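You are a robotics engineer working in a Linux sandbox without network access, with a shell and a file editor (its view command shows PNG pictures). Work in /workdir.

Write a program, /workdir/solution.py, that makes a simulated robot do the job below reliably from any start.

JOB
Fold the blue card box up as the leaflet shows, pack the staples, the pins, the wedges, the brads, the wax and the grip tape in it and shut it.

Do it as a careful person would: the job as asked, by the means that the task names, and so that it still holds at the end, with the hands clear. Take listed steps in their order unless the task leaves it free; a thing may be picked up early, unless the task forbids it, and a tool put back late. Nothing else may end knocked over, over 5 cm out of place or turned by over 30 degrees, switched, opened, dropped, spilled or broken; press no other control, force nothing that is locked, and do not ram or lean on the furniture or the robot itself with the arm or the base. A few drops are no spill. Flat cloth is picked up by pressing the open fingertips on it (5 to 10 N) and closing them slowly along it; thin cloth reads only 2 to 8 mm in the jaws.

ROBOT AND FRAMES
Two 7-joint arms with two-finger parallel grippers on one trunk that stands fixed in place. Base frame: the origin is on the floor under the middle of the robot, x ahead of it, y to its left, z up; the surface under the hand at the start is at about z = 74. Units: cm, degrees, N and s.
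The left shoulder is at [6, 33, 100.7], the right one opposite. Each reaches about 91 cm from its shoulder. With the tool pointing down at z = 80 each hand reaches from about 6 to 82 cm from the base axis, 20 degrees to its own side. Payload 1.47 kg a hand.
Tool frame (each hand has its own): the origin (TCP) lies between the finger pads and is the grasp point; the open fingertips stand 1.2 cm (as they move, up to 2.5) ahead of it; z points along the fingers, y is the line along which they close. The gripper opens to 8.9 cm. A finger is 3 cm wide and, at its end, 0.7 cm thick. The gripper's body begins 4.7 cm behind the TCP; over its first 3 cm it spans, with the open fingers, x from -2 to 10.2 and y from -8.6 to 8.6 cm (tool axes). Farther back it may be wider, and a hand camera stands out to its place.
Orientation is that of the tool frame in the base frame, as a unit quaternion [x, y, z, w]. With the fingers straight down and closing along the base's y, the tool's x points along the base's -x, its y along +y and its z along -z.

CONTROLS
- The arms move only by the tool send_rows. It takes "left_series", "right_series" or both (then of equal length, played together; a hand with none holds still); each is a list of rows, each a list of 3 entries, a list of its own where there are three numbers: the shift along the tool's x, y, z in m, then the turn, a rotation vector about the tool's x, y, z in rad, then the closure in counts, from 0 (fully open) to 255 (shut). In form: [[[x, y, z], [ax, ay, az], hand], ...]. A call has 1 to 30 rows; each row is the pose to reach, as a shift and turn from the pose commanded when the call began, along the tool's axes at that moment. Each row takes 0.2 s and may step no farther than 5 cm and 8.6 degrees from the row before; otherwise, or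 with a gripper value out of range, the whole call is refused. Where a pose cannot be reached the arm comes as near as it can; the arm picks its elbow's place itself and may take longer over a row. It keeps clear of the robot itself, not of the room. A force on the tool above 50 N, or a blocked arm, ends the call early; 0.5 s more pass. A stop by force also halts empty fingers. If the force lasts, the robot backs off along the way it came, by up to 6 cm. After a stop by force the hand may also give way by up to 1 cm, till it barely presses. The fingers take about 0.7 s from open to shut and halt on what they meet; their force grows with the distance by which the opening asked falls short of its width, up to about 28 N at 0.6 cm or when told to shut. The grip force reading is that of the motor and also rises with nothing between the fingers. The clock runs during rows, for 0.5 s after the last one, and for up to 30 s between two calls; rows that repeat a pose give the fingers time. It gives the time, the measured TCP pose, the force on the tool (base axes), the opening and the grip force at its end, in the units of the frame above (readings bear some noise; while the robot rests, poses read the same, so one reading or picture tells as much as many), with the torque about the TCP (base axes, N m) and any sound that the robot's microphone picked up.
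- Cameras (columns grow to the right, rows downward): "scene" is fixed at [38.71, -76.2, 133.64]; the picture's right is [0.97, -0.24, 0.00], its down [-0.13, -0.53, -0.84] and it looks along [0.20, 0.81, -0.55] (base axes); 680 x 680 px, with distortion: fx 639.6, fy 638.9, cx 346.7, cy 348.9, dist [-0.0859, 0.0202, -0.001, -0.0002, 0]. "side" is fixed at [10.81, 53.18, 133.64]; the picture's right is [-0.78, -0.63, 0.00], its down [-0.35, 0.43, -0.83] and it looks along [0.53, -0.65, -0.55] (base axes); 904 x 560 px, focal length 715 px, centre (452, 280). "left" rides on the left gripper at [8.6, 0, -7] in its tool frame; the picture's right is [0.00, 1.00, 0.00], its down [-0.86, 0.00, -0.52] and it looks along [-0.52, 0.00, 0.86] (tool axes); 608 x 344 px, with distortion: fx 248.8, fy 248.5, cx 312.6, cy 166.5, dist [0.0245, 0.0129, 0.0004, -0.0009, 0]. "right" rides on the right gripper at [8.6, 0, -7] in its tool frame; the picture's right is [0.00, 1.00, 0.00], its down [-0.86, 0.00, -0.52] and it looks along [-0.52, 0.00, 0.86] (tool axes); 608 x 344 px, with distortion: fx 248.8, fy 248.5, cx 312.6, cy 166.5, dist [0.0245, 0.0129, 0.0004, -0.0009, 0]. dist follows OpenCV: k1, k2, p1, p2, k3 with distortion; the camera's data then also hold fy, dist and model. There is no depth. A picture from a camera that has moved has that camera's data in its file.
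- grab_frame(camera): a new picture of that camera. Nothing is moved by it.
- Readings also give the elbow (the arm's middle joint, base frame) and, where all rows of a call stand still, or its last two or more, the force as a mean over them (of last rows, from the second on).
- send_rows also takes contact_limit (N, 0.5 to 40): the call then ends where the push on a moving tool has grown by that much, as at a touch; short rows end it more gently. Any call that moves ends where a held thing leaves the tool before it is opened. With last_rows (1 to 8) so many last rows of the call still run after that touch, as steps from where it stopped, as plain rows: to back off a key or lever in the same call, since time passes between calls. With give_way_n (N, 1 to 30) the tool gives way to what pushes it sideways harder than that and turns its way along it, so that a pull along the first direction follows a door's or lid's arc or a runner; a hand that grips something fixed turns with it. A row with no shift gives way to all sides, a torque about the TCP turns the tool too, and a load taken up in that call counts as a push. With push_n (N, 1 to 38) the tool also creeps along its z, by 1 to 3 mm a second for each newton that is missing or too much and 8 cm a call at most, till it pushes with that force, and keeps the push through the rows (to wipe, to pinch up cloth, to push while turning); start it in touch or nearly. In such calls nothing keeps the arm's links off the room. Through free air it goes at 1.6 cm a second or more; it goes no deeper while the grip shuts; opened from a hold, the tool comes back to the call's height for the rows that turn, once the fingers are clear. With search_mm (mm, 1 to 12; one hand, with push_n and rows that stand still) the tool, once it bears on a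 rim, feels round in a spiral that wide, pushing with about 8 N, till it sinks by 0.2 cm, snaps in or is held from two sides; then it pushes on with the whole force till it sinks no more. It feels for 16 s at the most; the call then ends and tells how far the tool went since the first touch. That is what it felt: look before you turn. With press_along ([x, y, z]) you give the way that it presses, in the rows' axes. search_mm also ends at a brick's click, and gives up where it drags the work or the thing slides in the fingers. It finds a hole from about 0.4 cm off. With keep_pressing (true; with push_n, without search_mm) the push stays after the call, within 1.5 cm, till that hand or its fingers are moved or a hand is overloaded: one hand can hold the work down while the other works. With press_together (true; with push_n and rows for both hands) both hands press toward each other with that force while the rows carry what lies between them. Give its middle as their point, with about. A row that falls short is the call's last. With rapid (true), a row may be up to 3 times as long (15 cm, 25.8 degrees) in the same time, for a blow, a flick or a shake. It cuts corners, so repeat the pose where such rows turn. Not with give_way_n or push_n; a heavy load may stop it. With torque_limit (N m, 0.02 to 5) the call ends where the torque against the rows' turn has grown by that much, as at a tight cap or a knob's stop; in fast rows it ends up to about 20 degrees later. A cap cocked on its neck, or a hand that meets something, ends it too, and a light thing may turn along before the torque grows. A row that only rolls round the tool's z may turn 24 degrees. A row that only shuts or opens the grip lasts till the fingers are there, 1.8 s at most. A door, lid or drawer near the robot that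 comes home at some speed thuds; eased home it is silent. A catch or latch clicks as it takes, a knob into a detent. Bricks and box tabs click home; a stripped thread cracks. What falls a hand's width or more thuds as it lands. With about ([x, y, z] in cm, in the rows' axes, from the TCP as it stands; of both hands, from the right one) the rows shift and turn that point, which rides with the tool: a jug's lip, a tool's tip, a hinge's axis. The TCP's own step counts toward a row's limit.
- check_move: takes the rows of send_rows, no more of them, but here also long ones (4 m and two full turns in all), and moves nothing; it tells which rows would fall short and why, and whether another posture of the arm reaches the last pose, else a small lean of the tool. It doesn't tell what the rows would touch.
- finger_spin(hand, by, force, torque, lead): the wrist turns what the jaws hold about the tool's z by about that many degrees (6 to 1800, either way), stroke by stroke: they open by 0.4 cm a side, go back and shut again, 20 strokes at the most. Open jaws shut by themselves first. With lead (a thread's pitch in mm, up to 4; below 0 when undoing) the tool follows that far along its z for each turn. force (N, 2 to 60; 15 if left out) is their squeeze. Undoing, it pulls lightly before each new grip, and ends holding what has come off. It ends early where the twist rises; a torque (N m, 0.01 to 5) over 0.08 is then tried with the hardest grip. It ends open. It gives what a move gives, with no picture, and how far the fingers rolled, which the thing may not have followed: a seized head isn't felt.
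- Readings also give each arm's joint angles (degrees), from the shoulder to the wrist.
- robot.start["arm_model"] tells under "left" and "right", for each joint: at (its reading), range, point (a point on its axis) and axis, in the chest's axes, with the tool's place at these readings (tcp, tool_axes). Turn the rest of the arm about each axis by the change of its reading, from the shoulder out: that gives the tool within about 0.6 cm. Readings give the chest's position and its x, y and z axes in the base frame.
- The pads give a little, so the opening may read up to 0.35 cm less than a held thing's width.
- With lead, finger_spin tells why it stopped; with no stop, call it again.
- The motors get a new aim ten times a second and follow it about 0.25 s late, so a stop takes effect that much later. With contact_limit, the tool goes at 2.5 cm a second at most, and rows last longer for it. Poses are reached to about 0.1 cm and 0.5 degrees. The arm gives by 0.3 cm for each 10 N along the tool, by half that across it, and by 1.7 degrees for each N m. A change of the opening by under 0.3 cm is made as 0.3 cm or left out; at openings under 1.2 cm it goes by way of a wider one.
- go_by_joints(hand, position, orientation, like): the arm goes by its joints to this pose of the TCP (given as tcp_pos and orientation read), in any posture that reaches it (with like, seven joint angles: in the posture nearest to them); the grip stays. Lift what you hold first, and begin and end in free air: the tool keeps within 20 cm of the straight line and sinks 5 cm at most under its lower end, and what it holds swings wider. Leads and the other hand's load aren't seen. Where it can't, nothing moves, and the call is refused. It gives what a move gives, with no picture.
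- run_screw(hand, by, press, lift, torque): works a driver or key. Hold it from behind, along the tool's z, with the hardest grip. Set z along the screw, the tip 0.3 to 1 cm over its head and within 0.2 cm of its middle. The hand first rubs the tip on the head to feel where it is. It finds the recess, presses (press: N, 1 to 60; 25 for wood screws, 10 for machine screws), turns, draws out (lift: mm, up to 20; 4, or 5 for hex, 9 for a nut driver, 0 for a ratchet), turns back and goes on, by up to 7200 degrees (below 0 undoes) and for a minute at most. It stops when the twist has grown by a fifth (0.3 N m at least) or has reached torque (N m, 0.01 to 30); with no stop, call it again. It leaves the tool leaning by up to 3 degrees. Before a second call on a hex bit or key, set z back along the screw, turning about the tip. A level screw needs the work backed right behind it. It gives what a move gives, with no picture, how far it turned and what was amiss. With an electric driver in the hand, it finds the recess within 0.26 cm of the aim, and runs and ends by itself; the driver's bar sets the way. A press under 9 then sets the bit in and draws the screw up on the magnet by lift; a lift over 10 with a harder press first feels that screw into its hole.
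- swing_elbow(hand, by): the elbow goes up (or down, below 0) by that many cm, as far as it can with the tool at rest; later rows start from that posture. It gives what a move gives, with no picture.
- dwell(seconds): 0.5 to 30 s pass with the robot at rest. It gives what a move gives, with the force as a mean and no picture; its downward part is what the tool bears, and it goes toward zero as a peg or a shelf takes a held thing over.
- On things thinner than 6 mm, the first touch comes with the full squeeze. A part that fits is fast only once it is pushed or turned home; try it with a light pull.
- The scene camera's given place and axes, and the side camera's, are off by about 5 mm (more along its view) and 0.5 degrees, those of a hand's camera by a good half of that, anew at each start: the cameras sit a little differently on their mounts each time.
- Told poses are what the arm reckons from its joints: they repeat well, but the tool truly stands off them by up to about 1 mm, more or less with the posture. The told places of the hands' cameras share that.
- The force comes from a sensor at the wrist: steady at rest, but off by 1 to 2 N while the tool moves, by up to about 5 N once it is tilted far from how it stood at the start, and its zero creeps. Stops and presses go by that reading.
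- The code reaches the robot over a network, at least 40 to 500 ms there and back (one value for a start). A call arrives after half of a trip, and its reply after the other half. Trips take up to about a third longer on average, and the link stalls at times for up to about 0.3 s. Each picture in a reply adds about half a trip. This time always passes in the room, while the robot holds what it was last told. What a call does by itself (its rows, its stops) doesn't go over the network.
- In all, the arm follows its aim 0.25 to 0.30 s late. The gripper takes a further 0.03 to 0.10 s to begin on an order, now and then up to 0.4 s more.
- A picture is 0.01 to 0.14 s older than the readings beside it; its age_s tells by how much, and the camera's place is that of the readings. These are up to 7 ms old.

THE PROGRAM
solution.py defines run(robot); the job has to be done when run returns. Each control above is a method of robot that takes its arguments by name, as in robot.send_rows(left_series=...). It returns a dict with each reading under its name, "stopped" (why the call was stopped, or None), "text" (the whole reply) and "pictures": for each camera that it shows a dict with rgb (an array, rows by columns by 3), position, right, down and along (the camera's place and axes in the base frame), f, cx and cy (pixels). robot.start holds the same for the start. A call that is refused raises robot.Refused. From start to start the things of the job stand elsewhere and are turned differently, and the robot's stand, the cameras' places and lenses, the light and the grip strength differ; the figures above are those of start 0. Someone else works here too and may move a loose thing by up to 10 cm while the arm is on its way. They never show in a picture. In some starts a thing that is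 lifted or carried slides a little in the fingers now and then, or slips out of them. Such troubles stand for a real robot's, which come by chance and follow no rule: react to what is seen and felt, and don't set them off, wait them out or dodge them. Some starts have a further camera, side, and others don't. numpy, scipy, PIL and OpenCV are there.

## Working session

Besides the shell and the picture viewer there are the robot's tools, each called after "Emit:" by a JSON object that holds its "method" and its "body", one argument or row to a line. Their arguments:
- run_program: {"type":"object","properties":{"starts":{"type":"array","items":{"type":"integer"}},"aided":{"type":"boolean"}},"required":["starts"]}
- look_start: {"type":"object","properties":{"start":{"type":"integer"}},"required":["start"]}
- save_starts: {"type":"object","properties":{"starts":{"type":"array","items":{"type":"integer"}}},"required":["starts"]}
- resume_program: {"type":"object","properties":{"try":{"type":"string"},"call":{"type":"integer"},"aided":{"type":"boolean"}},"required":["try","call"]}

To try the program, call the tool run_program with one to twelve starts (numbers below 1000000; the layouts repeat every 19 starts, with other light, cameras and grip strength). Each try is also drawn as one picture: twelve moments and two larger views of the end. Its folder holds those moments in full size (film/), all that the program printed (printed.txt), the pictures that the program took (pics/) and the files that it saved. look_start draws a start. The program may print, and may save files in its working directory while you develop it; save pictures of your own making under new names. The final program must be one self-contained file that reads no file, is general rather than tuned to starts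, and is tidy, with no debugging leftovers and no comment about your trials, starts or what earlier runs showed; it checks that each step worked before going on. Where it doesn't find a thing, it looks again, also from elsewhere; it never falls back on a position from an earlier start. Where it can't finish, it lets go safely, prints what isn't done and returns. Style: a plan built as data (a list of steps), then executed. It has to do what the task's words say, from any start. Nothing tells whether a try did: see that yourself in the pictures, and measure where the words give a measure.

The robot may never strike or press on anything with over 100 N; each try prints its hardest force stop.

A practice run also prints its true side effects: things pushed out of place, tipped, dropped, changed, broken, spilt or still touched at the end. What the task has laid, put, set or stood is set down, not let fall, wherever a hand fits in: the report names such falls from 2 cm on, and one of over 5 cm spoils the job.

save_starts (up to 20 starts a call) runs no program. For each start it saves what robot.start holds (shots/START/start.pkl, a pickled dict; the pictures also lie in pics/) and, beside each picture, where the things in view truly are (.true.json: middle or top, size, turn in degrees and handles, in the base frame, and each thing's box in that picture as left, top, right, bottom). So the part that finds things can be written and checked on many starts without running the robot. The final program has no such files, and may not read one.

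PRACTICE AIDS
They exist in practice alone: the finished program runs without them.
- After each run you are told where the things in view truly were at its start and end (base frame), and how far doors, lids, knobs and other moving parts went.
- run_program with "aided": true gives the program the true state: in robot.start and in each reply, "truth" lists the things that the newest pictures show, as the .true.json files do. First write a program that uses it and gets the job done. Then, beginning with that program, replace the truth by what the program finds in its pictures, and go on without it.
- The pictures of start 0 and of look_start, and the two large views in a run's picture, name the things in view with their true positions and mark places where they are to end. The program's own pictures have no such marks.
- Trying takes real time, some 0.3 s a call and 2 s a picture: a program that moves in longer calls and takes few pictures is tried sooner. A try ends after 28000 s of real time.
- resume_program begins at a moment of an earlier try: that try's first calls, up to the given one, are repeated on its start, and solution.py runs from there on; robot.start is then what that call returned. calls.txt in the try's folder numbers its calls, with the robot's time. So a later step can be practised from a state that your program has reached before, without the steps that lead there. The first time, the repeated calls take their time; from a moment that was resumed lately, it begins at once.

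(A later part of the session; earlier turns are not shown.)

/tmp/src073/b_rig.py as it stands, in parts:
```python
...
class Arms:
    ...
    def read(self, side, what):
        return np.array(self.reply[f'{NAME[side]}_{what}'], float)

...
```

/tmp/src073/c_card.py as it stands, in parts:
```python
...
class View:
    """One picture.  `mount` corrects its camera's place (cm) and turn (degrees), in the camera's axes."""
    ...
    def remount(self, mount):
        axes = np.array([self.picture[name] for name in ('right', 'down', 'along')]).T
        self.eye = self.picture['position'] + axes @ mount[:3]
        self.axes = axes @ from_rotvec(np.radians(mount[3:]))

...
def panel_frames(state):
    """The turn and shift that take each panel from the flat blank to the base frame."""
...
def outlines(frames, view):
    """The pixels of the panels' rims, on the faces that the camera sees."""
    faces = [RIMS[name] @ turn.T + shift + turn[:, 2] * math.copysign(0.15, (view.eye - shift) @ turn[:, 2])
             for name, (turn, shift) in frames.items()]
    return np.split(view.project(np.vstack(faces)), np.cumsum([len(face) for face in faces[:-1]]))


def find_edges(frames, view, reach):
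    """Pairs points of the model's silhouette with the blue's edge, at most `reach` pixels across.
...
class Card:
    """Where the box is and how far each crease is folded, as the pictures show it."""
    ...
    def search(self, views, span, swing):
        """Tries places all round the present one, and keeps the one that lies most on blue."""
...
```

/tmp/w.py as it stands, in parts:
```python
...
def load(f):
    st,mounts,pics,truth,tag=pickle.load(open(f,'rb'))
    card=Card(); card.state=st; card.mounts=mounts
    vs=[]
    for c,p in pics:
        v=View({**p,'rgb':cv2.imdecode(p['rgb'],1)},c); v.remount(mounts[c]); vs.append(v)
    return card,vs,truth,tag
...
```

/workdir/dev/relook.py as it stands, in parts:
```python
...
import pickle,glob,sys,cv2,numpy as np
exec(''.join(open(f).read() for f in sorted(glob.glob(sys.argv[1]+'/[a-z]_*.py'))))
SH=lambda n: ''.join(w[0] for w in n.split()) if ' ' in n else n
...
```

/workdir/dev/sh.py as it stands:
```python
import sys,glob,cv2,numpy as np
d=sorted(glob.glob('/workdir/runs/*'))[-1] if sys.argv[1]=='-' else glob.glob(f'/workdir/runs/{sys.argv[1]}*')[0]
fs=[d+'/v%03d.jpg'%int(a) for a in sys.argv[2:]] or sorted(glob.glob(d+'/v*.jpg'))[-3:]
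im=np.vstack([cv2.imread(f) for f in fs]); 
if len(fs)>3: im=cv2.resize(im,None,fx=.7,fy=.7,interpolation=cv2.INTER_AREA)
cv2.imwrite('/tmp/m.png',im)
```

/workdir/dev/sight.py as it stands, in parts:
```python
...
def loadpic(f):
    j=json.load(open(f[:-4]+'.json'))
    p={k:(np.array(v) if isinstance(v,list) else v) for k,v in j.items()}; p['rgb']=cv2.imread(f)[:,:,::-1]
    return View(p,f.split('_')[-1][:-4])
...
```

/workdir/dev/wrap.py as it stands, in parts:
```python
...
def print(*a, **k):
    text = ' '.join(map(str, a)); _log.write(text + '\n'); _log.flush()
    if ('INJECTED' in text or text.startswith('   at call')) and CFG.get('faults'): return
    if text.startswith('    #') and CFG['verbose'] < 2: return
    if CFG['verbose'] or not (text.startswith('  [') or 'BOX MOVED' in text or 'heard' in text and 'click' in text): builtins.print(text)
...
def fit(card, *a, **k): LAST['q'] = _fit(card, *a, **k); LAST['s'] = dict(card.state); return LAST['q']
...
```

```bash
cd /workdir; grep -v "^    #" runs/077_start74/log.txt | cut -c1-200; python3 dev/sh.py 077_start74 3 16 19 21 22 23
```

```text
  [18 t=23 v1] find the blank: q=0.91 err(-0.0,-0.3,0) at(44,-0,2)
  [50 t=101 v2] left side up: q=0.89 err(-0.0,-0.3,0) at(44,-0,2) ls=81/82
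  [86 t=185 v3] right side up: q=0.87 err(-0.0,-0.2,-0) at(44,0,2) ls=82/82 rs=75/83
   at call 86, step from 50, v3: check:693
Trouble in "fold the right side up": the right side is at 75 degrees
  [90 t=188 v4] right side up: q=0.89 err(-0.0,-0.1,-0) at(44,0,2) ls=82/82 rs=75/83
   at call 93, step from 50, v4: fold_side:871>approach:711
Trouble in "fold the right side up": something is in the way
  [99 t=212 v5] right side up: q=0.87 err(-0.1,-0.2,-0) at(44,0,2) ls=83/82 rs=76/83
  [124 t=259 v6] left front ear in: q=0.87 err(-0.1,-0.1,-0) at(44,0,3) ls=83/82 lfe=88/88 rs=72/82
  [145 t=302 v7] right front ear in: q=0.88 err(-0.0,-0.2,-0) at(44,-0,3) ls=82/82 lfe=88/87 rs=87/83 rfe=90/86
  [178 t=376 v8] front wall up: q=0.82 err(-0.0,-0.2,0) at(45,-0,2) fw=41 wt=10 iw=18/26 ls=80/82 lfe=89/87 rs=93/82 rfe=87/86
   heard[200] click, click
  [214 t=455 v9] inner wall in: q=0.88 err(0.0,-0.0,0) at(45,0,2) fw=89 wt=97/81 iw=90/98 ls=90/89 lfe=89/90 rs=85/89 rfe=85/90
  [231 t=484 v10] press the tabs home: q=0.88 err(-0.0,-0.1,0) at(45,0,2) wt=90/83 iw=90/96
  [251 t=524 v11] left back ear in: q=0.86 err(0.0,-0.1,-0) at(45,0,2) wt=90/81 iw=90/98 lbe=89/88
  [271 t=565 v12] right back ear in: q=0.89 err(0.0,-0.1,-0) at(45,0,2) wt=90/80 iw=90/100 lbe=89/88
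   BOX MOVED [279] t=577.9 [-0.4  0.   2.1  0. ]
   BOX MOVED [281] t=585.1 [ 0.3  0.  -1.9  0. ]
  [291 t=605 v13] back wall up: q=0.77 err(0.1,0.1,1) at(44,0,3) wt=90/77 iw=90/102 bw=85/84 lid=4/5 lbe=89
  [303 t=636 v14] left wing in: q=0.84 err(0.1,0.1,1) at(44,0,3) bw=82/81 lid=8/8 lbe=89/89 lw=85/91
  [323 t=684 v15] right wing in: q=0.84 err(0.1,0.1,1) at(44,0,3) bw=82/81 lid=8/8 lbe=89/89 lw=84/91 rw=119/89
  [345 t=732 v16] tuck in: q=0.81 err(0.1,-0.0,-0) at(45,0,2) bw=42 tuck=44 lbe=91/88 lw=90/91 rw=99/89
   at call 345, step from 323, v16: check:693
Trouble in "fold the tuck in": the tuck is at 44 degrees
  [349 t=735 v17] tuck in: q=0.77 err(0.2,-0.0,0) at(45,0,2) bw=42 tuck=44 lbe=92/88 lw=51/91 rw=92/89
  [380 t=806 v18] tuck in: q=0.88 err(0.2,-0.0,1) at(44,0,3) bw=81/82 lid=7/7 lbe=92/89 lw=87/96 rw=96/89
  [402 t=851 v19] tuck in: q=0.82 err(-0.0,-0.1,0) at(45,0,2) bw=43 tuck=43 lbe=90/88 lw=96/96 rw=98/89
   at call 402, step from 323, v19: check:693
Trouble in "fold the tuck in": the tuck is at 43 degrees
  [406 t=854 v20] tuck in: q=0.83 err(-0.0,-0.1,0) at(45,0,2) bw=43 tuck=43 lbe=90/88 lw=96/96 rw=98/89
  [441 t=928 v21] tuck in: q=0.83 err(-0.0,-0.0,0) at(45,0,2) bw=44 tuck=43 lbe=90/88 lw=97/96 rw=95/89
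   at call 441, step from 323, v21: check:693
Trouble in "fold the tuck in": the tuck is at 43 degrees
  [445 t=930 v22] tuck in: q=0.78 err(-0.1,-0.0,0) at(45,0,2) bw=44 tuck=42 lbe=88/88 lw=96/96 rw=95/89
   BOX MOVED [476] t=1001.9 [-2.  -0.1  3.9  0. ]
   pins moved in calls 476..477 by [ 1.2 -1.3  0. ]
   brads moved in calls 476..477 by [ 0.4 -0.8  0. ]
   BOX MOVED [477] t=1004.6 [ 7.  -8.3  4.4  1. ]
   BOX MOVED [485] t=1012.2 [-0.1 -3.   6.  -1. ]
 ?[492 t=1016 v23] tuck in: q=0.09 err(-4.4,11.4,0) at(45,0,2) fw=90/61 wt=90/25 iw=90/97 bw=82 lid=8 lbe=88 lw=96 rw=95
   at call 492, step from 323, v23: look2:1589>look:1527>look:687
Trouble in "fold the tuck in": the box cannot be made out
   BOX MOVED [493] t=1020.0 [ -5.7  -0.7 -14.3   1. ]
 ?[509 t=1033 v24] tuck in: q=0.53 err(1.3,12.1,-1) at(45,0,2) iw=90/70 bw=82/43 lid=8/-0 tuck=0/53 lbe=88 lw=96/95 rs=90/83 rw=95/89
   glance v25 q=0.04 d= [-0.3   0.99 -0.39]
   at call 514, step from 323, v25: fold_tuck:1111>hold_lid:1062>raise_lid:1031>approach:712>glance:1532>glance:703
Trouble in "fold the tuck in": the box has been moved
 ?[531 t=1060 v26] tuck in: q=0.40 err(1.3,12.1,-1) at(45,0,2) iw=90/70 bw=82/43 lid=8/-0 tuck=0/53 lbe=88 lw=96/95 rs=90/83 rw=95/89
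Not done: fold the tuck in; turn the box back; press the tabs home again; pack the staples; pack the pins; pack the wedges; pack the brads; pack the wax; pack the grip tape; shut the lid; press the ta
end: bw=43 lid=-0 tuck=53 wt=39
calls 531 sim 1060 real 1323
```

View /tmp/m.png

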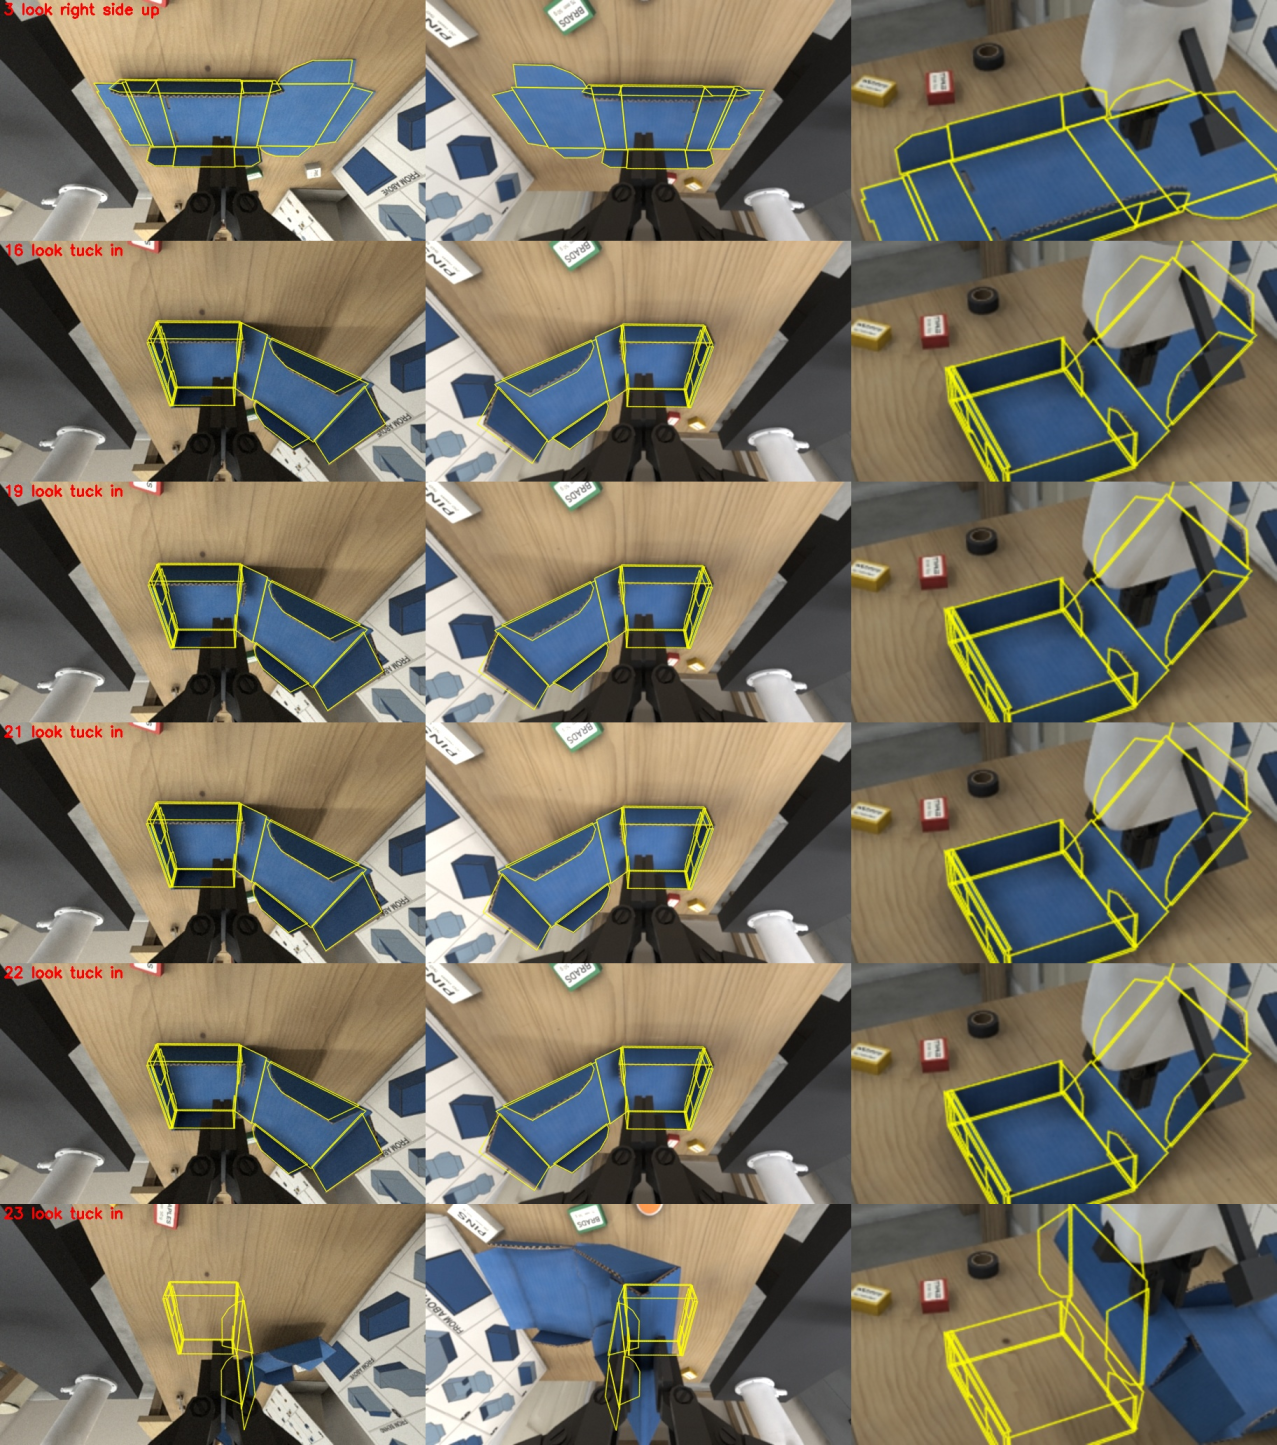

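```bash
cd /workdir; awk '/\[445 t=/,/\[492 t=/' runs/077_start74/log.txt | cut -c1-175
```

```text
  [445 t=930 v22] tuck in: q=0.78 err(-0.1,-0.0,0) at(45,0,2) bw=44 tuck=42 lbe=88/88 lw=96/96 rw=95/89
    #447 approach:710 l [ 3.11 14.02 17.  ] d[ 0.04  0.   -0.  ] F[0. 0. 0.] w0.00 g23 r [-6.57 -3.52  6.5 ] d[ 0.03 -0.02  0.  ] F[ 0.  1. -0.] w4.00 g0
    #451 pinch:750 l [ 3.11 14.02 17.  ] d[ 0.04  0.   -0.  ] F[0. 0. 0.] w0.00 g23 r [-6.61 -3.55  1.42] d[-0.01 -0.05 -0.08] F[-0.  1. -0.] w4.00 g0
    #452 pinch:751 l [ 3.11 14.02 17.  ] d[ 0.04  0.   -0.  ] F[1. 0. 0.] w0.00 g23 r [-6.62 -3.53  1.45] d[-0.02 -0.03 -0.05] F[-0.  1. -0.] w0.92 g28
    #453 raise_lid:1034 l [13.9  18.18 13.06] d[0.04 0.03 0.02] F[0. 0. 0.] w6.96 g0 r [-6.61 -3.54  1.45] d[-0.01 -0.04 -0.05] F[-0.  1. -0.] w0.92 g28
    #454 raise_lid:1036 l [13.87  7.29  4.57] d[ 0.01 -0.06 -0.01] F[1. 1. 0.] w6.96 g0 r [-6.59 -3.51  1.46] d[ 0.01 -0.01 -0.04] F[ 0.  0. -0.] w0.96 g28
    #455 raise_lid:1038 l [11.58  7.15  6.9 ] d[-0.01 -0.01  0.01] F[ 1.  1. -0.] w6.96 g0 r [-6.61 -3.53  1.45] d[-0.01 -0.03 -0.05] F[-0.  0. -0.] w0.92 g28
    #456 raise_lid:1040 l [ 3.34  7.18 10.28] d[0.07 0.01 0.05] F[ 3.  1. -0.] w4.88 g1 r [-6.72 -3.59  1.41] d[-0.12 -0.09 -0.09] F[-2. -0. -0.] w0.92 g28
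    #457 raise_lid:1041 l [ 4.58  4.8  16.42] d[-0.02  0.    0.02] F[1. 1. 0.] w4.92 g0 r [-6.59 -3.54  1.47] d[ 0.01 -0.04 -0.03] F[-0.  0. -0.] w0.92 g28
    #458 raise_lid:1044 l [ 6.93  4.76 16.41] d[ 0.03 -0.04  0.01] F[1. 1. 0.] w0.28 g24 r [-6.6  -3.53  1.46] d[-0.   -0.03 -0.04] F[-1.  0. -0.] w0.92 g28
    #459 pinch:750 l [ 6.93  4.76 16.41] d[ 0.03 -0.04  0.01] F[1. 1. 0.] w0.28 g25 r [-6.6  -3.53  1.46] d[-0.   -0.03 -0.04] F[-1.  0. -0.] w0.92 g28
    #460 pinch:751 l [ 6.93  4.76 16.41] d[ 0.03 -0.04  0.01] F[1. 1. 0.] w0.28 g25 r [-6.6  -3.53  1.46] d[-0.   -0.03 -0.04] F[-1.  0. -0.] w0.92 g27
    #461 lift_off:757 l [ 6.91  4.75 16.41] d[ 0.01 -0.05  0.01] F[1. 1. 0.] w0.32 g25 r [-6.57 -3.53  1.46] d[ 0.03 -0.03 -0.04] F[ 0.  0. -0.] w3.92 g0
    #462 lift_off:759 l [ 6.9   4.75 16.41] d[ 0.   -0.05  0.01] F[1. 1. 0.] w0.32 g25 r [-6.6  -3.48 12.02] d[-0.    0.02  0.02] F[ 0.  0. -1.] w3.92 g0
    #463 fold_tuck:1112 l [ 6.9   4.76 16.41] d[ 0.   -0.04  0.01] F[1. 1. 0.] w0.32 g25 r [-6.55 -3.48  7.04] d[0.05 0.02 0.04] F[-0.  1.  0.] w3.92 g0
    #464 pinch:750 l [ 6.9   4.75 16.42] d[ 0.   -0.05  0.02] F[1. 1. 0.] w0.32 g25 r [-6.62 -3.47  1.44] d[-0.02  0.03 -0.06] F[ 0.  1. -0.] w3.92 g0
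    #465 pinch:751 l [ 6.95  4.76 16.41] d[ 0.05 -0.04  0.01] F[2. 1. 0.] w0.28 g25 r [-6.63 -3.47  1.43] d[-0.03  0.03 -0.07] F[-1.  0. -0.] w0.92 g28
    #466 fold_tuck:1114 l [ 6.02  3.5  19.27] d[0.02 0.   0.07] F[ 1.  1. -0.] w1.88 g0 r [-6.62 -3.48  1.42] d[-0.02  0.02 -0.08] F[-0.  0. -0.] w0.92 g28
    #467 fold_tuck:1115 l [ 6.95  3.5  19.25] d[ 0.05 -0.    0.05] F[1. 0. 2.] w0.28 g25 r [-6.63 -3.47  1.42] d[-0.03  0.03 -0.08] F[-1.  1. -0.] w0.92 g28
    #468 pinch:750 l [ 6.94  3.5  19.25] d[0.04 0.   0.05] F[1. 0. 3.] w0.28 g25 r [-6.63 -3.47  1.42] d[-0.03  0.03 -0.08] F[-1.  1. -0.] w0.92 g28
    #469 pinch:751 l [ 6.94  3.5  19.25] d[0.04 0.   0.05] F[1. 0. 3.] w0.28 g25 r [-6.63 -3.47  1.42] d[-0.03  0.03 -0.08] F[-1.  1. -0.] w0.92 g28
    #471 fold_tuck:1117 l [19.92  3.48 11.4 ] d[-0.01 -0.02 -0.01] F[-0.  0.  0.] w0.32 g25 r [-6.58 -3.47  1.43] d[ 0.02  0.03 -0.07] F[ 1.  1. -0.] w0.92 g28
    #472 fold_tuck:1118 l [18.71  3.53 14.22] d[0.04 0.03 0.  ] F[1. 1. 0.] w0.28 g25 r [-6.57 -3.48  1.45] d[ 0.03  0.02 -0.05] F[ 0.  1. -0.] w0.92 g27
    #473 fold_tuck:1119 l [18.67  3.47 14.24] d[-0.   -0.03  0.02] F[1. 1. 0.] w4.00 g0 r [-6.59 -3.49  1.43] d[ 0.01  0.01 -0.07] F[-0.  1. -0.] w0.92 g28
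    #474 fold_tuck:1122 l [12.   16.99 22.04] d[-0.   -0.01  0.04] F[1. 0. 0.] w4.00 g0 r [-6.59 -3.49  1.43] d[ 0.01  0.01 -0.07] F[ 0.  0. -0.] w0.92 g28
    #475 lift_off:757 l [12.01 16.95 22.03] d[ 0.01 -0.05  0.03] F[1. 0. 0.] w4.00 g0 r [-6.58 -3.48  1.55] d[0.02 0.02 0.05] F[1. 1. 1.] w3.92 g0
   BOX MOVED [476] t=1001.9 [-2.  -0.1  3.9  0. ]
    #476 lift_off:759 l [12.01 16.95 22.03] d[ 0.01 -0.05  0.03] F[1. 0. 0.] w4.00 g0 r [-6.61 -3.48 12.02] d[-0.01  0.02  0.02] F[ 1.  0. -0.] w3.92 g0
   pins moved in calls 476..477 by [ 1.2 -1.3  0. ]
   brads moved in calls 476..477 by [ 0.4 -0.8  0. ]
   BOX MOVED [477] t=1004.6 [ 7.  -8.3  4.4  1. ]
    #477 look:665 l [ 2.98 13.94 16.99] d[-0.02 -0.06 -0.01] F[ 0.  1. -0.] w0.00 g21 r [  3.07 -14.02  16.93] d[ 0.07 -0.02 -0.07] F[-0.  1. -1.] w1.59 g28
    #481 look:665 l [ 2.98 13.94 16.99] d[-0.02 -0.06 -0.01] F[1. 1. 0.] w0.00 g22 r [  3.07 -14.01  16.93] d[ 0.07 -0.01 -0.07] F[ 0.  1. -1.] w1.59 g28
   BOX MOVED [485] t=1012.2 [-0.1 -3.   6.  -1. ]
    #485 look:665 l [ 2.97 17.   23.05] d[-0.03  0.    0.05] F[0. 1. 1.] w0.00 g21 r [  3.01 -16.99  22.93] d[ 0.01  0.01 -0.07] F[-0.  1. -1.] w1.59 g27
    #489 look:665 l [ 2.96 17.   23.03] d[-0.04  0.    0.03] F[0. 0. 0.] w0.00 g21 r [  3.01 -16.97  22.93] d[ 0.01  0.03 -0.07] F[ 0.  1. -1.] w1.59 g27
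 ?[492 t=1016 v23] tuck in: q=0.09 err(-4.4,11.4,0) at(45,0,2) fw=90/61 wt=90/25 iw=90/97 bw=82 lid=8 lbe=88 lw=96 rw=95
```

```bash
cd /workdir; grep -B12 -A22 "at call 181" runs/077_start85/log.txt | cut -c1-175
```

```text
    #161 fold_front_wall:948 l [-14.02   0.    11.43] d[-0.07  0.   -0.01] F[-0. -0. -0.] w5.04 g0 r [ 5.22 -0.43  0.62] d[0.96 0.11 1.33] F[ 4.  0. 18.] w0.00 g23
    #162 lift_off:759 l [-13.99   0.02  13.43] d[-0.04  0.02 -0.01] F[-0. -0. -0.] w5.04 g0 r [ 4.26 -0.58 11.99] d[ 0.   -0.04 -0.01] F[-0.  0.  0.] w0.00 g22
    #164 look:665 l [ 3.01 13.99 17.01] d[ 0.01 -0.01  0.01] F[-0. -0. -0.] w0.00 g23 r [  2.99 -13.99  16.99] d[-0.01  0.01 -0.01] F[-0.  0.  0.] w0.00 g22
  [167 t=330 v6] front wall up: q=0.86 err(-0.0,0.2,-1) at(42,4,10) fw=41 wt=18 iw=12/26 ls=82/82 lfe=92/85 rs=79/80 rfe=87/84
    #170 approach:710 l [-16.93   4.61   4.38] d[-0.02  0.01 -0.01] F[-0. -0. -0.] w5.39 g0 r [ 4.97 -0.5   1.72] d[-0.03 -0.    0.02] F[0. 0. 0.] w0.00 g23
    #174 hold_down:717 l [-16.93   4.61   4.38] d[-0.02  0.01 -0.01] F[-0. -0. -0.] w5.39 g0 r [ 4.99 -0.49  0.93] d[-0.01  0.01  0.  ] F[0. 0. 0.] w0.00 g22
    #175 hold_down:717 l [-16.94   4.62   4.39] d[-0.03  0.02 -0.  ] F[-0. -0. -0.] w5.39 g0 r [ 5.09 -0.43  0.66] d[0.09 0.07 0.5 ] F[-3. -2.  9.] w0.00 g23
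    #176 hold_down:717 l [-16.96   4.61   4.39] d[-0.05  0.01 -0.  ] F[-0. -0. -0.] w5.39 g0 r [ 5.17 -0.4   0.64] d[0.17 0.1  0.9 ] F[-6. -3. 16.] w0.00 g22
    #177 hold_down:717 l [-16.96   4.61   4.39] d[-0.05  0.01 -0.  ] F[-0. -0. -0.] w5.39 g0 r [ 5.2  -0.38  0.63] d[0.2  0.12 1.04] F[-6. -3. 18.] w0.00 g23
    #178 push:745 l [-7.77  4.61  5.45] d[-0.06  0.01  0.06] F[-1. -0.  0.] w5.39 g0 r [ 5.3  -0.33  0.65] d[0.3  0.17 1.06] F[-3. -2. 17.] w0.00 g22
    #179 fold_inner_wall:972 l [-4.92  4.6   4.42] d[ 0.13 -0.    0.32] F[-1.  1.  6.] w4.79 g2 r [ 5.25 -0.36  0.65] d[0.34 0.18 1.06] F[-2. -1. 16.] w0.00 g23
    #180 fold_inner_wall:972 l [-4.93  4.54  4.17] d[ 0.62 -0.06  2.05] F[-1. 16. 43.] w3.99 g21 r [ 5.21 -0.38  0.65] d[0.34 0.18 1.06] F[-1. -1. 15.] w0.00 g23
   at call 181, step from 167, v6: fold_inner_wall:972>move:1546>move:199>play:1584>play:234
Trouble in "fold the inner wall in": stopped in row 3 (left hand): the force on the tool passed its limit at 54 N (the readings are from after the stop); the commanded pose is
    #183 play:229 l [-6.98  4.57  9.38] d[-0.02  0.04 -0.04] F[-0. -0. -1.] w2.69 g0 r [ 5.37 -0.34  0.76] d[-0.04 -0.01  0.02] F[0. 1. 2.] w0.00 g23
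    #184 draw_out:788 l [-7.51  4.49 19.05] d[-0.04 -0.05  0.05] F[-0. -0. -0.] w2.69 g0 r [ 5.37 -0.34  0.76] d[-0.04 -0.01  0.02] F[0. 0. 2.] w0.00 g22
    #185 draw_out:788 l [-7.49  4.51 19.  ] d[-0.02 -0.03 -0.  ] F[-0. -0. -0.] w2.69 g0 r [ 6.61 -2.82 18.9 ] d[-0.02 -0.06 -0.1 ] F[ 0. -0. -0.] w0.00 g23
    #187 look:665 l [ 3.01 13.97 17.02] d[ 0.01 -0.03  0.02] F[-0.  0. -0.] w0.00 g22 r [  2.98 -13.96  16.93] d[-0.02  0.04 -0.07] F[ 0. -0.  0.] w0.00 g22
  [190 t=378 v7] inner wall in: q=0.80 err(-0.0,0.1,-1) at(43,5,10) fw=50 wt=32/7 iw=24/48 ls=83/83 lfe=92/85 rs=79/82 rfe=87/84
    #193 approach:710 l [-16.97   4.59   4.43] d[-0.06 -0.01  0.04] F[-0. -0. -0.] w5.39 g0 r [ 5.   -0.51  1.69] d[-0.   -0.01 -0.01] F[0. 0. 0.] w0.00 g23
    #197 hold_down:717 l [-16.97   4.59   4.43] d[-0.06 -0.01  0.04] F[-0.  0. -0.] w5.39 g0 r [ 5.   -0.48  0.9 ] d[ 0.    0.02 -0.03] F[0. 0. 0.] w0.00 g22
    #198 hold_down:717 l [-16.98   4.59   4.43] d[-0.07 -0.01  0.04] F[-0.  0. -0.] w5.39 g0 r [ 5.1  -0.45  0.68] d[0.1  0.05 0.52] F[-2. -1.  9.] w0.00 g22
    #199 hold_down:717 l [-17.     4.58   4.44] d[-0.09 -0.02  0.05] F[-0.  0. -0.] w5.39 g0 r [ 5.15 -0.41  0.64] d[0.15 0.09 0.91] F[-5. -4. 16.] w0.00 g23
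    #200 hold_down:717 l [-17.     4.58   4.44] d[-0.09 -0.02  0.05] F[-0. -0. -0.] w5.39 g0 r [ 5.19 -0.37  0.64] d[0.19 0.13 1.06] F[-6. -4. 20.] w0.00 g23
    #201 push:745 l [-7.82  4.55  5.44] d[-0.11 -0.05  0.05] F[-1. -1.  0.] w5.39 g0 r [ 5.26 -0.31  0.63] d[0.26 0.19 1.05] F[-4. -3. 18.] w0.00 g22
    #202 fold_inner_wall:972 l [-5.05  4.56  4.19] d[-0.   -0.04  0.1 ] F[-0.  1.  2.] w4.76 g1 r [ 5.22 -0.36  0.63] d[0.3  0.2  1.05] F[-3. -2. 18.] w0.00 g22
    #203 fold_inner_wall:972 l [-5.17  4.5   2.7 ] d[ 0.38 -0.1   0.58] F[ 4.  4. 14.] w3.64 g7 r [ 5.19 -0.37  0.63] d[0.3  0.2  1.05] F[-3. -2. 18.] w0.00 g22
    #204 fold_inner_wall:972 l [-5.93  4.41  2.3 ] d[ 0.67 -0.19  0.58] F[11.  1.  7.] w2.34 g20 r [ 5.1  -0.34  0.61] d[0.2  0.23 1.03] F[-5. -2. 19.] w0.00 g23
    #205 fold_inner_wall:973 l [-6.29  4.42  1.99] d[ 0.31 -0.18  0.29] F[ 5. -1.  6.] w1.57 g11 r [ 5.1  -0.34  0.61] d[0.2  0.24 1.03] F[-4. -2. 19.] w0.00 g22
    #206 fold_inner_wall:974 l [-6.57  4.47  1.78] d[ 0.03 -0.13  0.08] F[ 1. -2.  2.] w0.91 g23 r [ 5.11 -0.32  0.61] d[0.22 0.26 1.03] F[-4. -2. 18.] w0.00 g22
    #207 lift_off:759 l [-6.6   4.52  1.77] d[ 0.   -0.08  0.07] F[-0. -1.  3.] w0.91 g23 r [ 4.84 -0.53 11.99] d[-0.05  0.05 -0.01] F[ 0. -0. -0.] w0.00 g23
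    #208 fold_inner_wall:976 l [-6.58  4.59  1.79] d[ 0.02 -0.01  0.09] F[-0. -0.  4.] w0.91 g22 r [-6.5  -6.    6.85] d[-0.05 -0.03 -0.01] F[ 0. -0. -0.] w0.00 g23
    #209 fold_inner_wall:978 l [-6.57  4.58  1.79] d[ 0.03 -0.02  0.09] F[ 0. -0.  4.] w0.91 g22 r [-6.28 -5.96  6.22] d[0.17 0.01 0.36] F[-1. -1.  8.] w0.00 g22
    #210 fold_inner_wall:978 l [-6.55  4.59  1.78] d[ 0.05 -0.01  0.08] F[ 1. -0.  3.] w0.91 g22 r [-6.24 -5.96  6.18] d[0.21 0.01 1.01] F[-6. -3. 23.] w0.00 g22
    #211 fold_inner_wall:980 l [-6.54  4.6   1.6 ] d[ 0.06 -0.    0.98] F[-6.  9. 28.] w0.91 g23 r [-6.12 -5.96  6.02] d[0.33 0.01 0.85] F[-3. -2. 18.] w0.00 g22
```

```bash
cd /workdir; cat dev/relook.py; cat > dev/edges.py <<'E'
# usage: edges.py SRC RUN N [crease=angle ...] : draws found edges
import pickle,glob,sys,cv2,numpy as np
exec(''.join(open(f).read() for f in sorted(glob.glob(sys.argv[1]+'/[a-z]_*.py'))))
st,mounts,vs,truth,tag=pickle.load(open(glob.glob(f'/workdir/runs/{sys.argv[2]}')[0]+f'/p{int(sys.argv[3]):03d}.pkl','rb'))
for a in sys.argv[4:]:
    k,v=a.split('='); st[k.replace('_',' ')]=float(v)
ims=[]
for cam,p in vs:
    v=View({**p,'rgb':cv2.imdecode(p['rgb'],1)},cam); v.remount(mounts[cam]); fr=panel_frames(st)
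    K=3; im=cv2.resize((255*(v.rgb[:,:,::-1]/255)**.6).astype(np.uint8),None,fx=K,fy=K,interpolation=cv2.INTER_CUBIC)
    O=outlines(fr,v)
    for o in O: cv2.polylines(im,[np.round((o+.5)*K).astype(np.int32)],True,(0,255,255),1)
    n,nor,e,tot=find_edges(fr,v,8)
    for q in e: cv2.circle(im,tuple(np.round((q+.5)*K).astype(int).tolist()),2,(0,0,255),-1)
    c=(np.vstack(O).min(0)+np.vstack(O).max(0))/2*K
    x=int(np.clip(c[0]-650,0,im.shape[1]-1300)); y=int(np.clip(c[1]-300,0,im.shape[0]-600)); ims.append(im[y:y+600,x:x+1300])
cv2.imwrite('/tmp/m.png',np.vstack(ims))
print(tag,{k:np.round(m,2) for k,m in mounts.items()})
E
python3 dev/edges.py src 077_start74 3 right_side=83
```

```text
# replay the measuring part of look() on saved looks; usage: relook.py SRCDIR RUNGLOB...
import pickle,glob,sys,cv2,numpy as np
exec(''.join(open(f).read() for f in sorted(glob.glob(sys.argv[1]+'/[a-z]_*.py'))))
SH=lambda n: ''.join(w[0] for w in n.split()) if ' ' in n else n
for pat in sys.argv[2:]:
  for d in sorted(glob.glob(f'/workdir/runs/{pat}*')):
    prev=None; out=[]; qs=[]
    for f in sorted(glob.glob(d+'/p0*.pkl')):
        st,mounts,pics,T,tag=pickle.load(open(f,'rb'))
        if not tag.startswith('look'): continue
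        i=[k for k,s in enumerate(PLAN) if s.title.replace('fold the ','')==tag[5:]]
        if not i or prev is None: prev=st; continue
        i=i[0]; step=PLAN[i]
        if step.action is pack and step.details!=('wax',): prev=st; continue
        card=Card(); card.mounts=mounts; card.state={**prev,**{k:st[k] for k in ('x','y','yaw')}}
        for s in PLAN[:i]: card.lock(s.locks)
        views=[]
        for c,p in pics:
            v=View({**p,'rgb':cv2.imdecode(p['rgb'],1)},c); v.remount(mounts[c]); views.append(v)
        likely=likely_angles(step.folds); before=dict(card.state)
        card.state={**before,**likely}
        card.fit(views,[n for n in card.loose() if n not in likely])
        card.state.update({c:before[c] for c in likely}); card.scan(views,likely)
        q=card.fit(views,card.loose()); qs.append(q)
        for c,(_,lo,hi) in step.folds.items():
            a=card.state[c]; t=T[c]['now'] if c in T else None
            if not lo<=a<=hi or (t is not None and abs(a-t)>8 and c not in('wall top','inner wall')): out.append(f"{f[-7:-4]}:{SH(c)}={a:.0f}/{t if t is None else round(t)}"+('!' if not lo<=a<=hi else ''))
        prev=st
    if qs: print(d[-12:],f'q {min(qs):.2f} {np.mean(qs):.3f}',*out,flush=True)
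look right side up {'left': array([ 0.35,  0.48,  0.47,  0.04, -0.31, -0.03]), 'right': array([-0.02,  0.18,  0.08, -0.24,  0.27, -0.23]), 'scene': array([-0.05, -0.1 ,  0.07,  0.43, -0.18,  0.16])}
```

View /tmp/m.png

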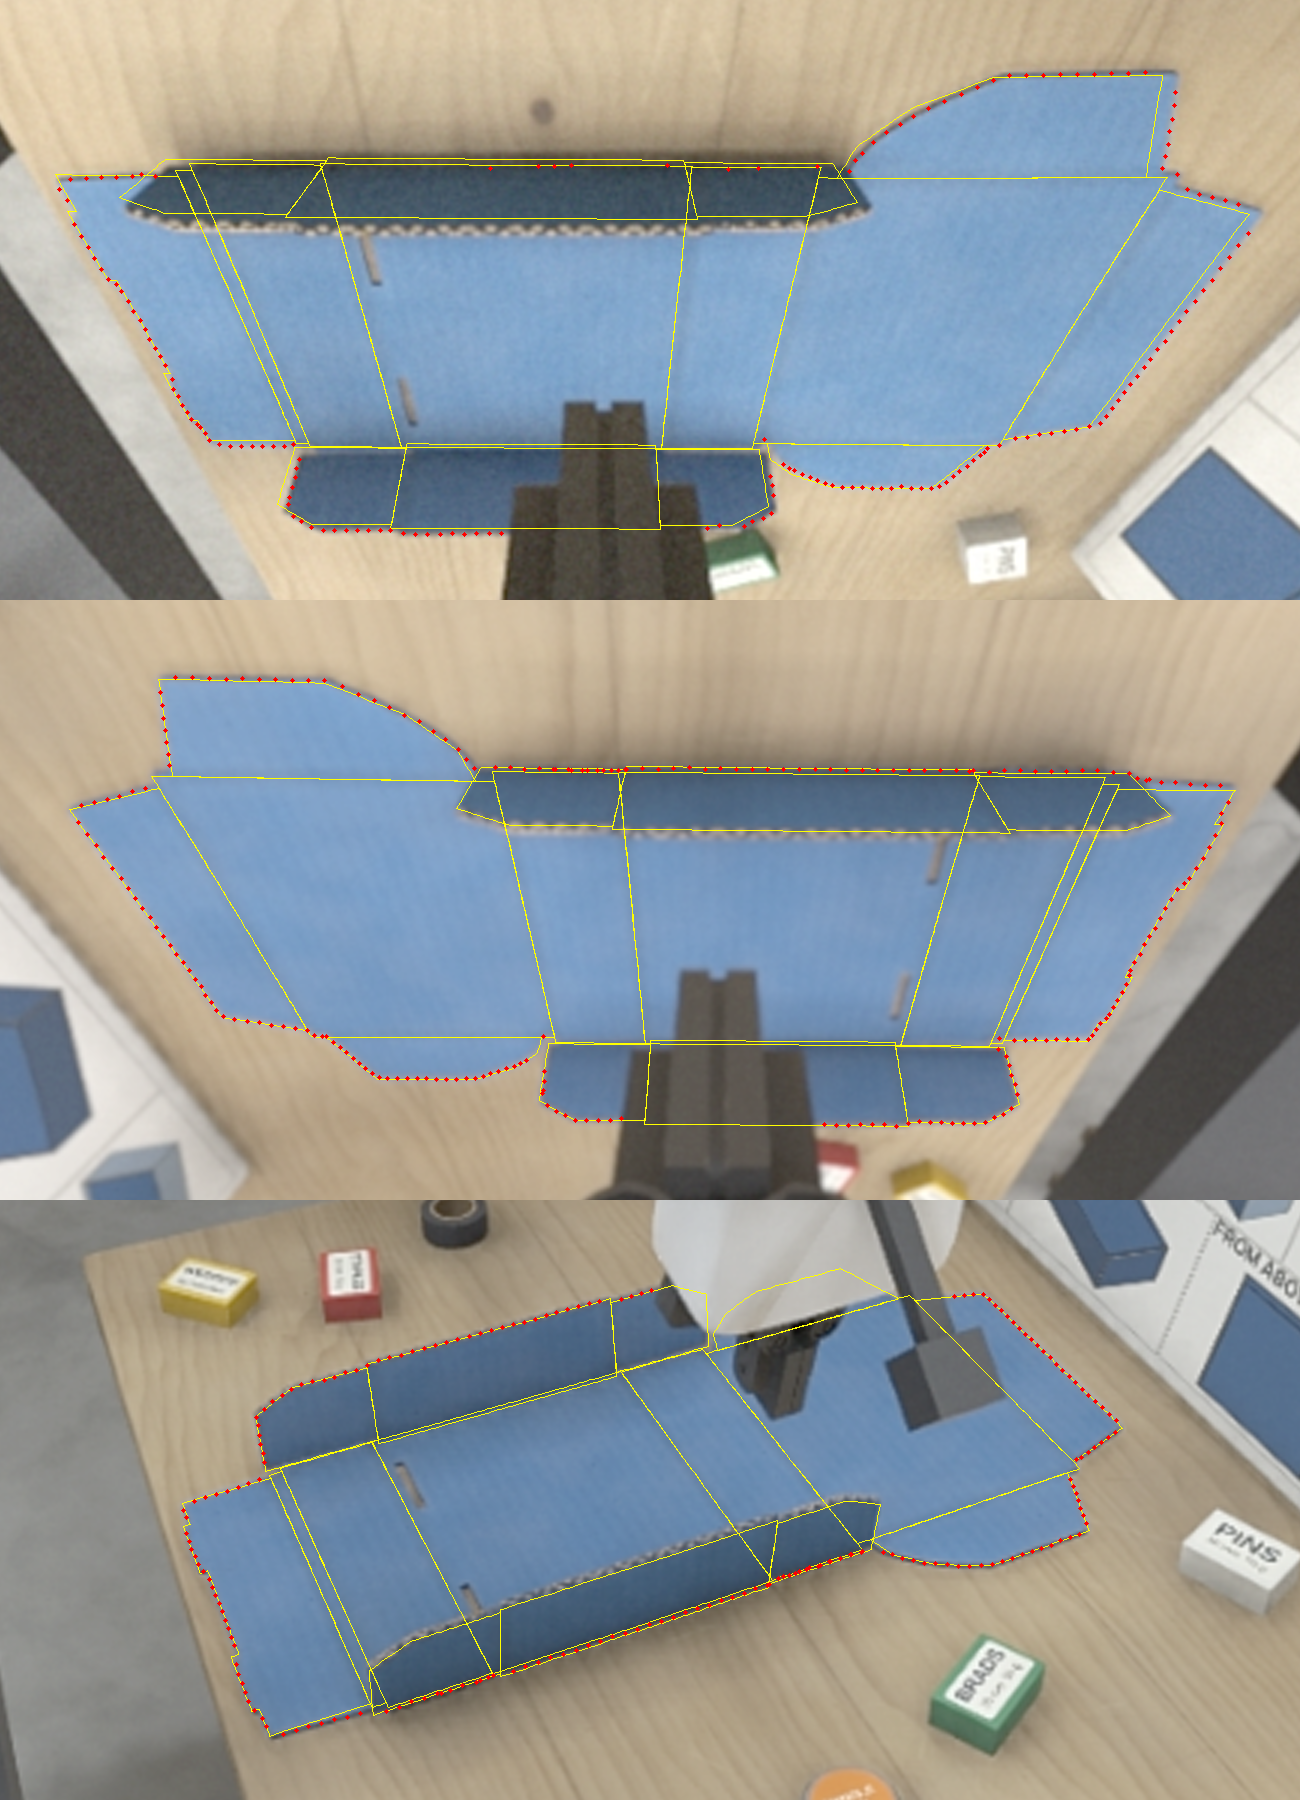

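```bash
cd /workdir; ls runs/077_start74/pics | head -32 | tr '\n' ' '; cat runs/077_start74/pics/*_left.json | head -c 900; echo; head -22 runs/077_start74/calls.txt | tr '\n' ';'
```

```text
000_left.json 000_left.png 000_right.json 000_right.png 000_scene.json 000_scene.png 000_side.json 000_side.png 005_left.json 005_left.png 006_right.json 006_right.png 007_scene.json 007_scene.png 009_left.json 009_left.png 010_right.json 010_right.png 011_scene.json 011_scene.png 013_left.json 013_left.png 014_right.json 014_right.png 015_scene.json 015_scene.png 017_left.json 017_left.png 018_right.json 018_right.png 019_scene.json 019_scene.png {"position": [31.98, 22.11, 110.83], "right": [-0.002, 1.0, 0.0016], "down": [0.8556, 0.0009, 0.5176], "along": [0.5176, 0.0024, -0.8556], "f": 248.8, "cx": 312.6, "cy": 166.5, "fy": 248.5, "dist": [0.0245, 0.0129, 0.0004, -0.0009, 0], "model": "radial", "age_s": 0.032}{"position": [48.59, 13.97, 116.62], "right": [0.0034, -1.0, 0.0022], "down": [-1.0, -0.0034, 0.0036], "along": [-0.0036, -0.0022, -1.0], "f": 248.8, "cx": 312.6, "cy": 166.5, "fy": 248.5, "dist": [0.0245, 0.0129, 0.0004, -0.0009, 0], "model": "radial", "age_s": 0.023}{"position": [47.5, 15.34, 105.31], "right": [0.032, -0.9995, -0.0009], "down": [-0.9942, -0.0318, 0.103], "along": [-0.1029, -0.0025, -0.9947], "f": 248.8, "cx": 312.6, "cy": 166.5, "fy": 248.5, "dist": [0.0245, 0.0129, 0.0004, -0.0009, 0], "model": "radial", "age_s": 0.043}{"position": [46.46, 24.7, 98.57], "right": [0.9996, 0.0292, -0.0018], "down": [0.022
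1 4.1 s go_by_joints;2 8.3 s go_by_joints;3 10.4 s send_rows;4 10.5 s grab_frame;5 10.7 s grab_frame;6 11.0 s grab_frame;7 14.0 s send_rows;8 14.2 s grab_frame;9 14.4 s grab_frame;10 14.7 s grab_frame;11 18.6 s send_rows;12 18.7 s grab_frame;13 18.9 s grab_frame;14 19.2 s grab_frame;15 23.4 s send_rows;16 23.5 s grab_frame;17 23.8 s grab_frame;18 24.0 s grab_frame;19 26.9 s go_by_joints;20 29.8 s go_by_joints;21 36.4 s send_rows;22 36.6 s grab_frame;
```

```bash
cd /workdir; cat > dev/calib.py <<'E'
# replay find_blank's calibration; usage: calib.py SRC RUNS
import pickle,glob,sys,cv2,json,os,numpy as np
exec(open('/workdir/dev/sight.py').read().split('LAY={}')[0])
np.set_printoptions(precision=2,suppress=True,linewidth=200)
def sets_of(d):
    fs=[f for f in sorted(glob.glob(d+'/pics/0[01]*.png')) if 'side' not in f]
    return [[loadpic(f) for f in fs[k:k+3]] for k in (0,3,6,9)]
def per_cam(card,views):
    fr=panel_frames(card.state); out={}
    for v in views:
        v.remount(card.mounts[v.camera]); n,nor,e,tot=find_edges(fr,v,8)
        out.setdefault(v.camera,[]).extend(((np.vstack(outlines(fr,v))[n]-e)*nor).sum(1))
    return ' '.join(f'{c[0]}:{np.sqrt(np.mean(np.minimum(np.square(m),9))):.2f}' for c,m in sorted(out.items()))
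if __name__=='__main__':
  for pat in sys.argv[2:]:
    for d in sorted(glob.glob(f'/workdir/runs/{pat}*')):
        sets=sets_of(d); card=Card(); card.search(sets[1],20,60); card.fit(sets[1]); card.search(sets[-1],13,40); card.fit(sets[-1])
        still=sum(sets,[]); o=[]
        for k in range(int(os.environ.get('N',2))):
            q=card.fit(still,calibrate=True); o.append(f'{q:.2f} '+per_cam(card,still))
            if os.environ.get('V'): print(o[-1],*card.mounts.values(),np.array([card.state[k] for k in ('x','y','yaw')]))
        print(d[-11:],' | '.join(o),'max',np.abs(np.array(list(card.mounts.values()))).max(0),flush=True)
E
N=6 V=1 python3 dev/calib.py src 077_start74
```

```text
0.91 l:1.57 r:0.54 s:0.38 [ 0.19  0.38  0.54 -0.04 -0.1   0.05] [ 0.    0.2   0.09 -0.21  0.22 -0.15] [-0.09 -0.14  0.06  0.41 -0.13  0.2 ] [43.6  -0.03  2.01]
0.92 l:1.50 r:0.52 s:0.38 [ 0.35  0.48  0.47  0.04 -0.31 -0.03] [-0.02  0.18  0.08 -0.24  0.27 -0.23] [-0.05 -0.1   0.07  0.43 -0.18  0.16] [43.58 -0.05  2.09]
0.92 l:1.50 r:0.51 s:0.36 [ 0.47  0.53  0.43  0.07 -0.46 -0.11] [-0.03  0.16  0.07 -0.26  0.29 -0.3 ] [ 0.02 -0.08  0.06  0.44 -0.23  0.12] [43.57 -0.06  2.17]
0.91 l:1.52 r:0.53 s:0.36 [ 0.55  0.54  0.43  0.07 -0.53 -0.16] [-0.03  0.15  0.08 -0.27  0.31 -0.33] [ 0.06 -0.07  0.06  0.43 -0.25  0.1 ] [43.57 -0.07  2.2 ]
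0.91 l:1.54 r:0.54 s:0.40 [ 0.59  0.54  0.43  0.07 -0.56 -0.19] [-0.03  0.14  0.08 -0.28  0.31 -0.35] [ 0.09 -0.07  0.05  0.43 -0.28  0.09] [43.57 -0.08  2.22]
0.91 l:1.54 r:0.53 s:0.38 [ 0.61  0.54  0.43  0.06 -0.58 -0.2 ] [-0.04  0.13  0.08 -0.29  0.32 -0.36] [ 0.12 -0.07  0.04  0.43 -0.29  0.08] [43.57 -0.08  2.23]
077_start74 0.91 l:1.57 r:0.54 s:0.38 | 0.92 l:1.50 r:0.52 s:0.38 | 0.92 l:1.50 r:0.51 s:0.36 | 0.91 l:1.52 r:0.53 s:0.36 | 0.91 l:1.54 r:0.54 s:0.40 | 0.91 l:1.54 r:0.53 s:0.38 max [0.61 0.54 0.43 0.43 0.58 0.36]
```

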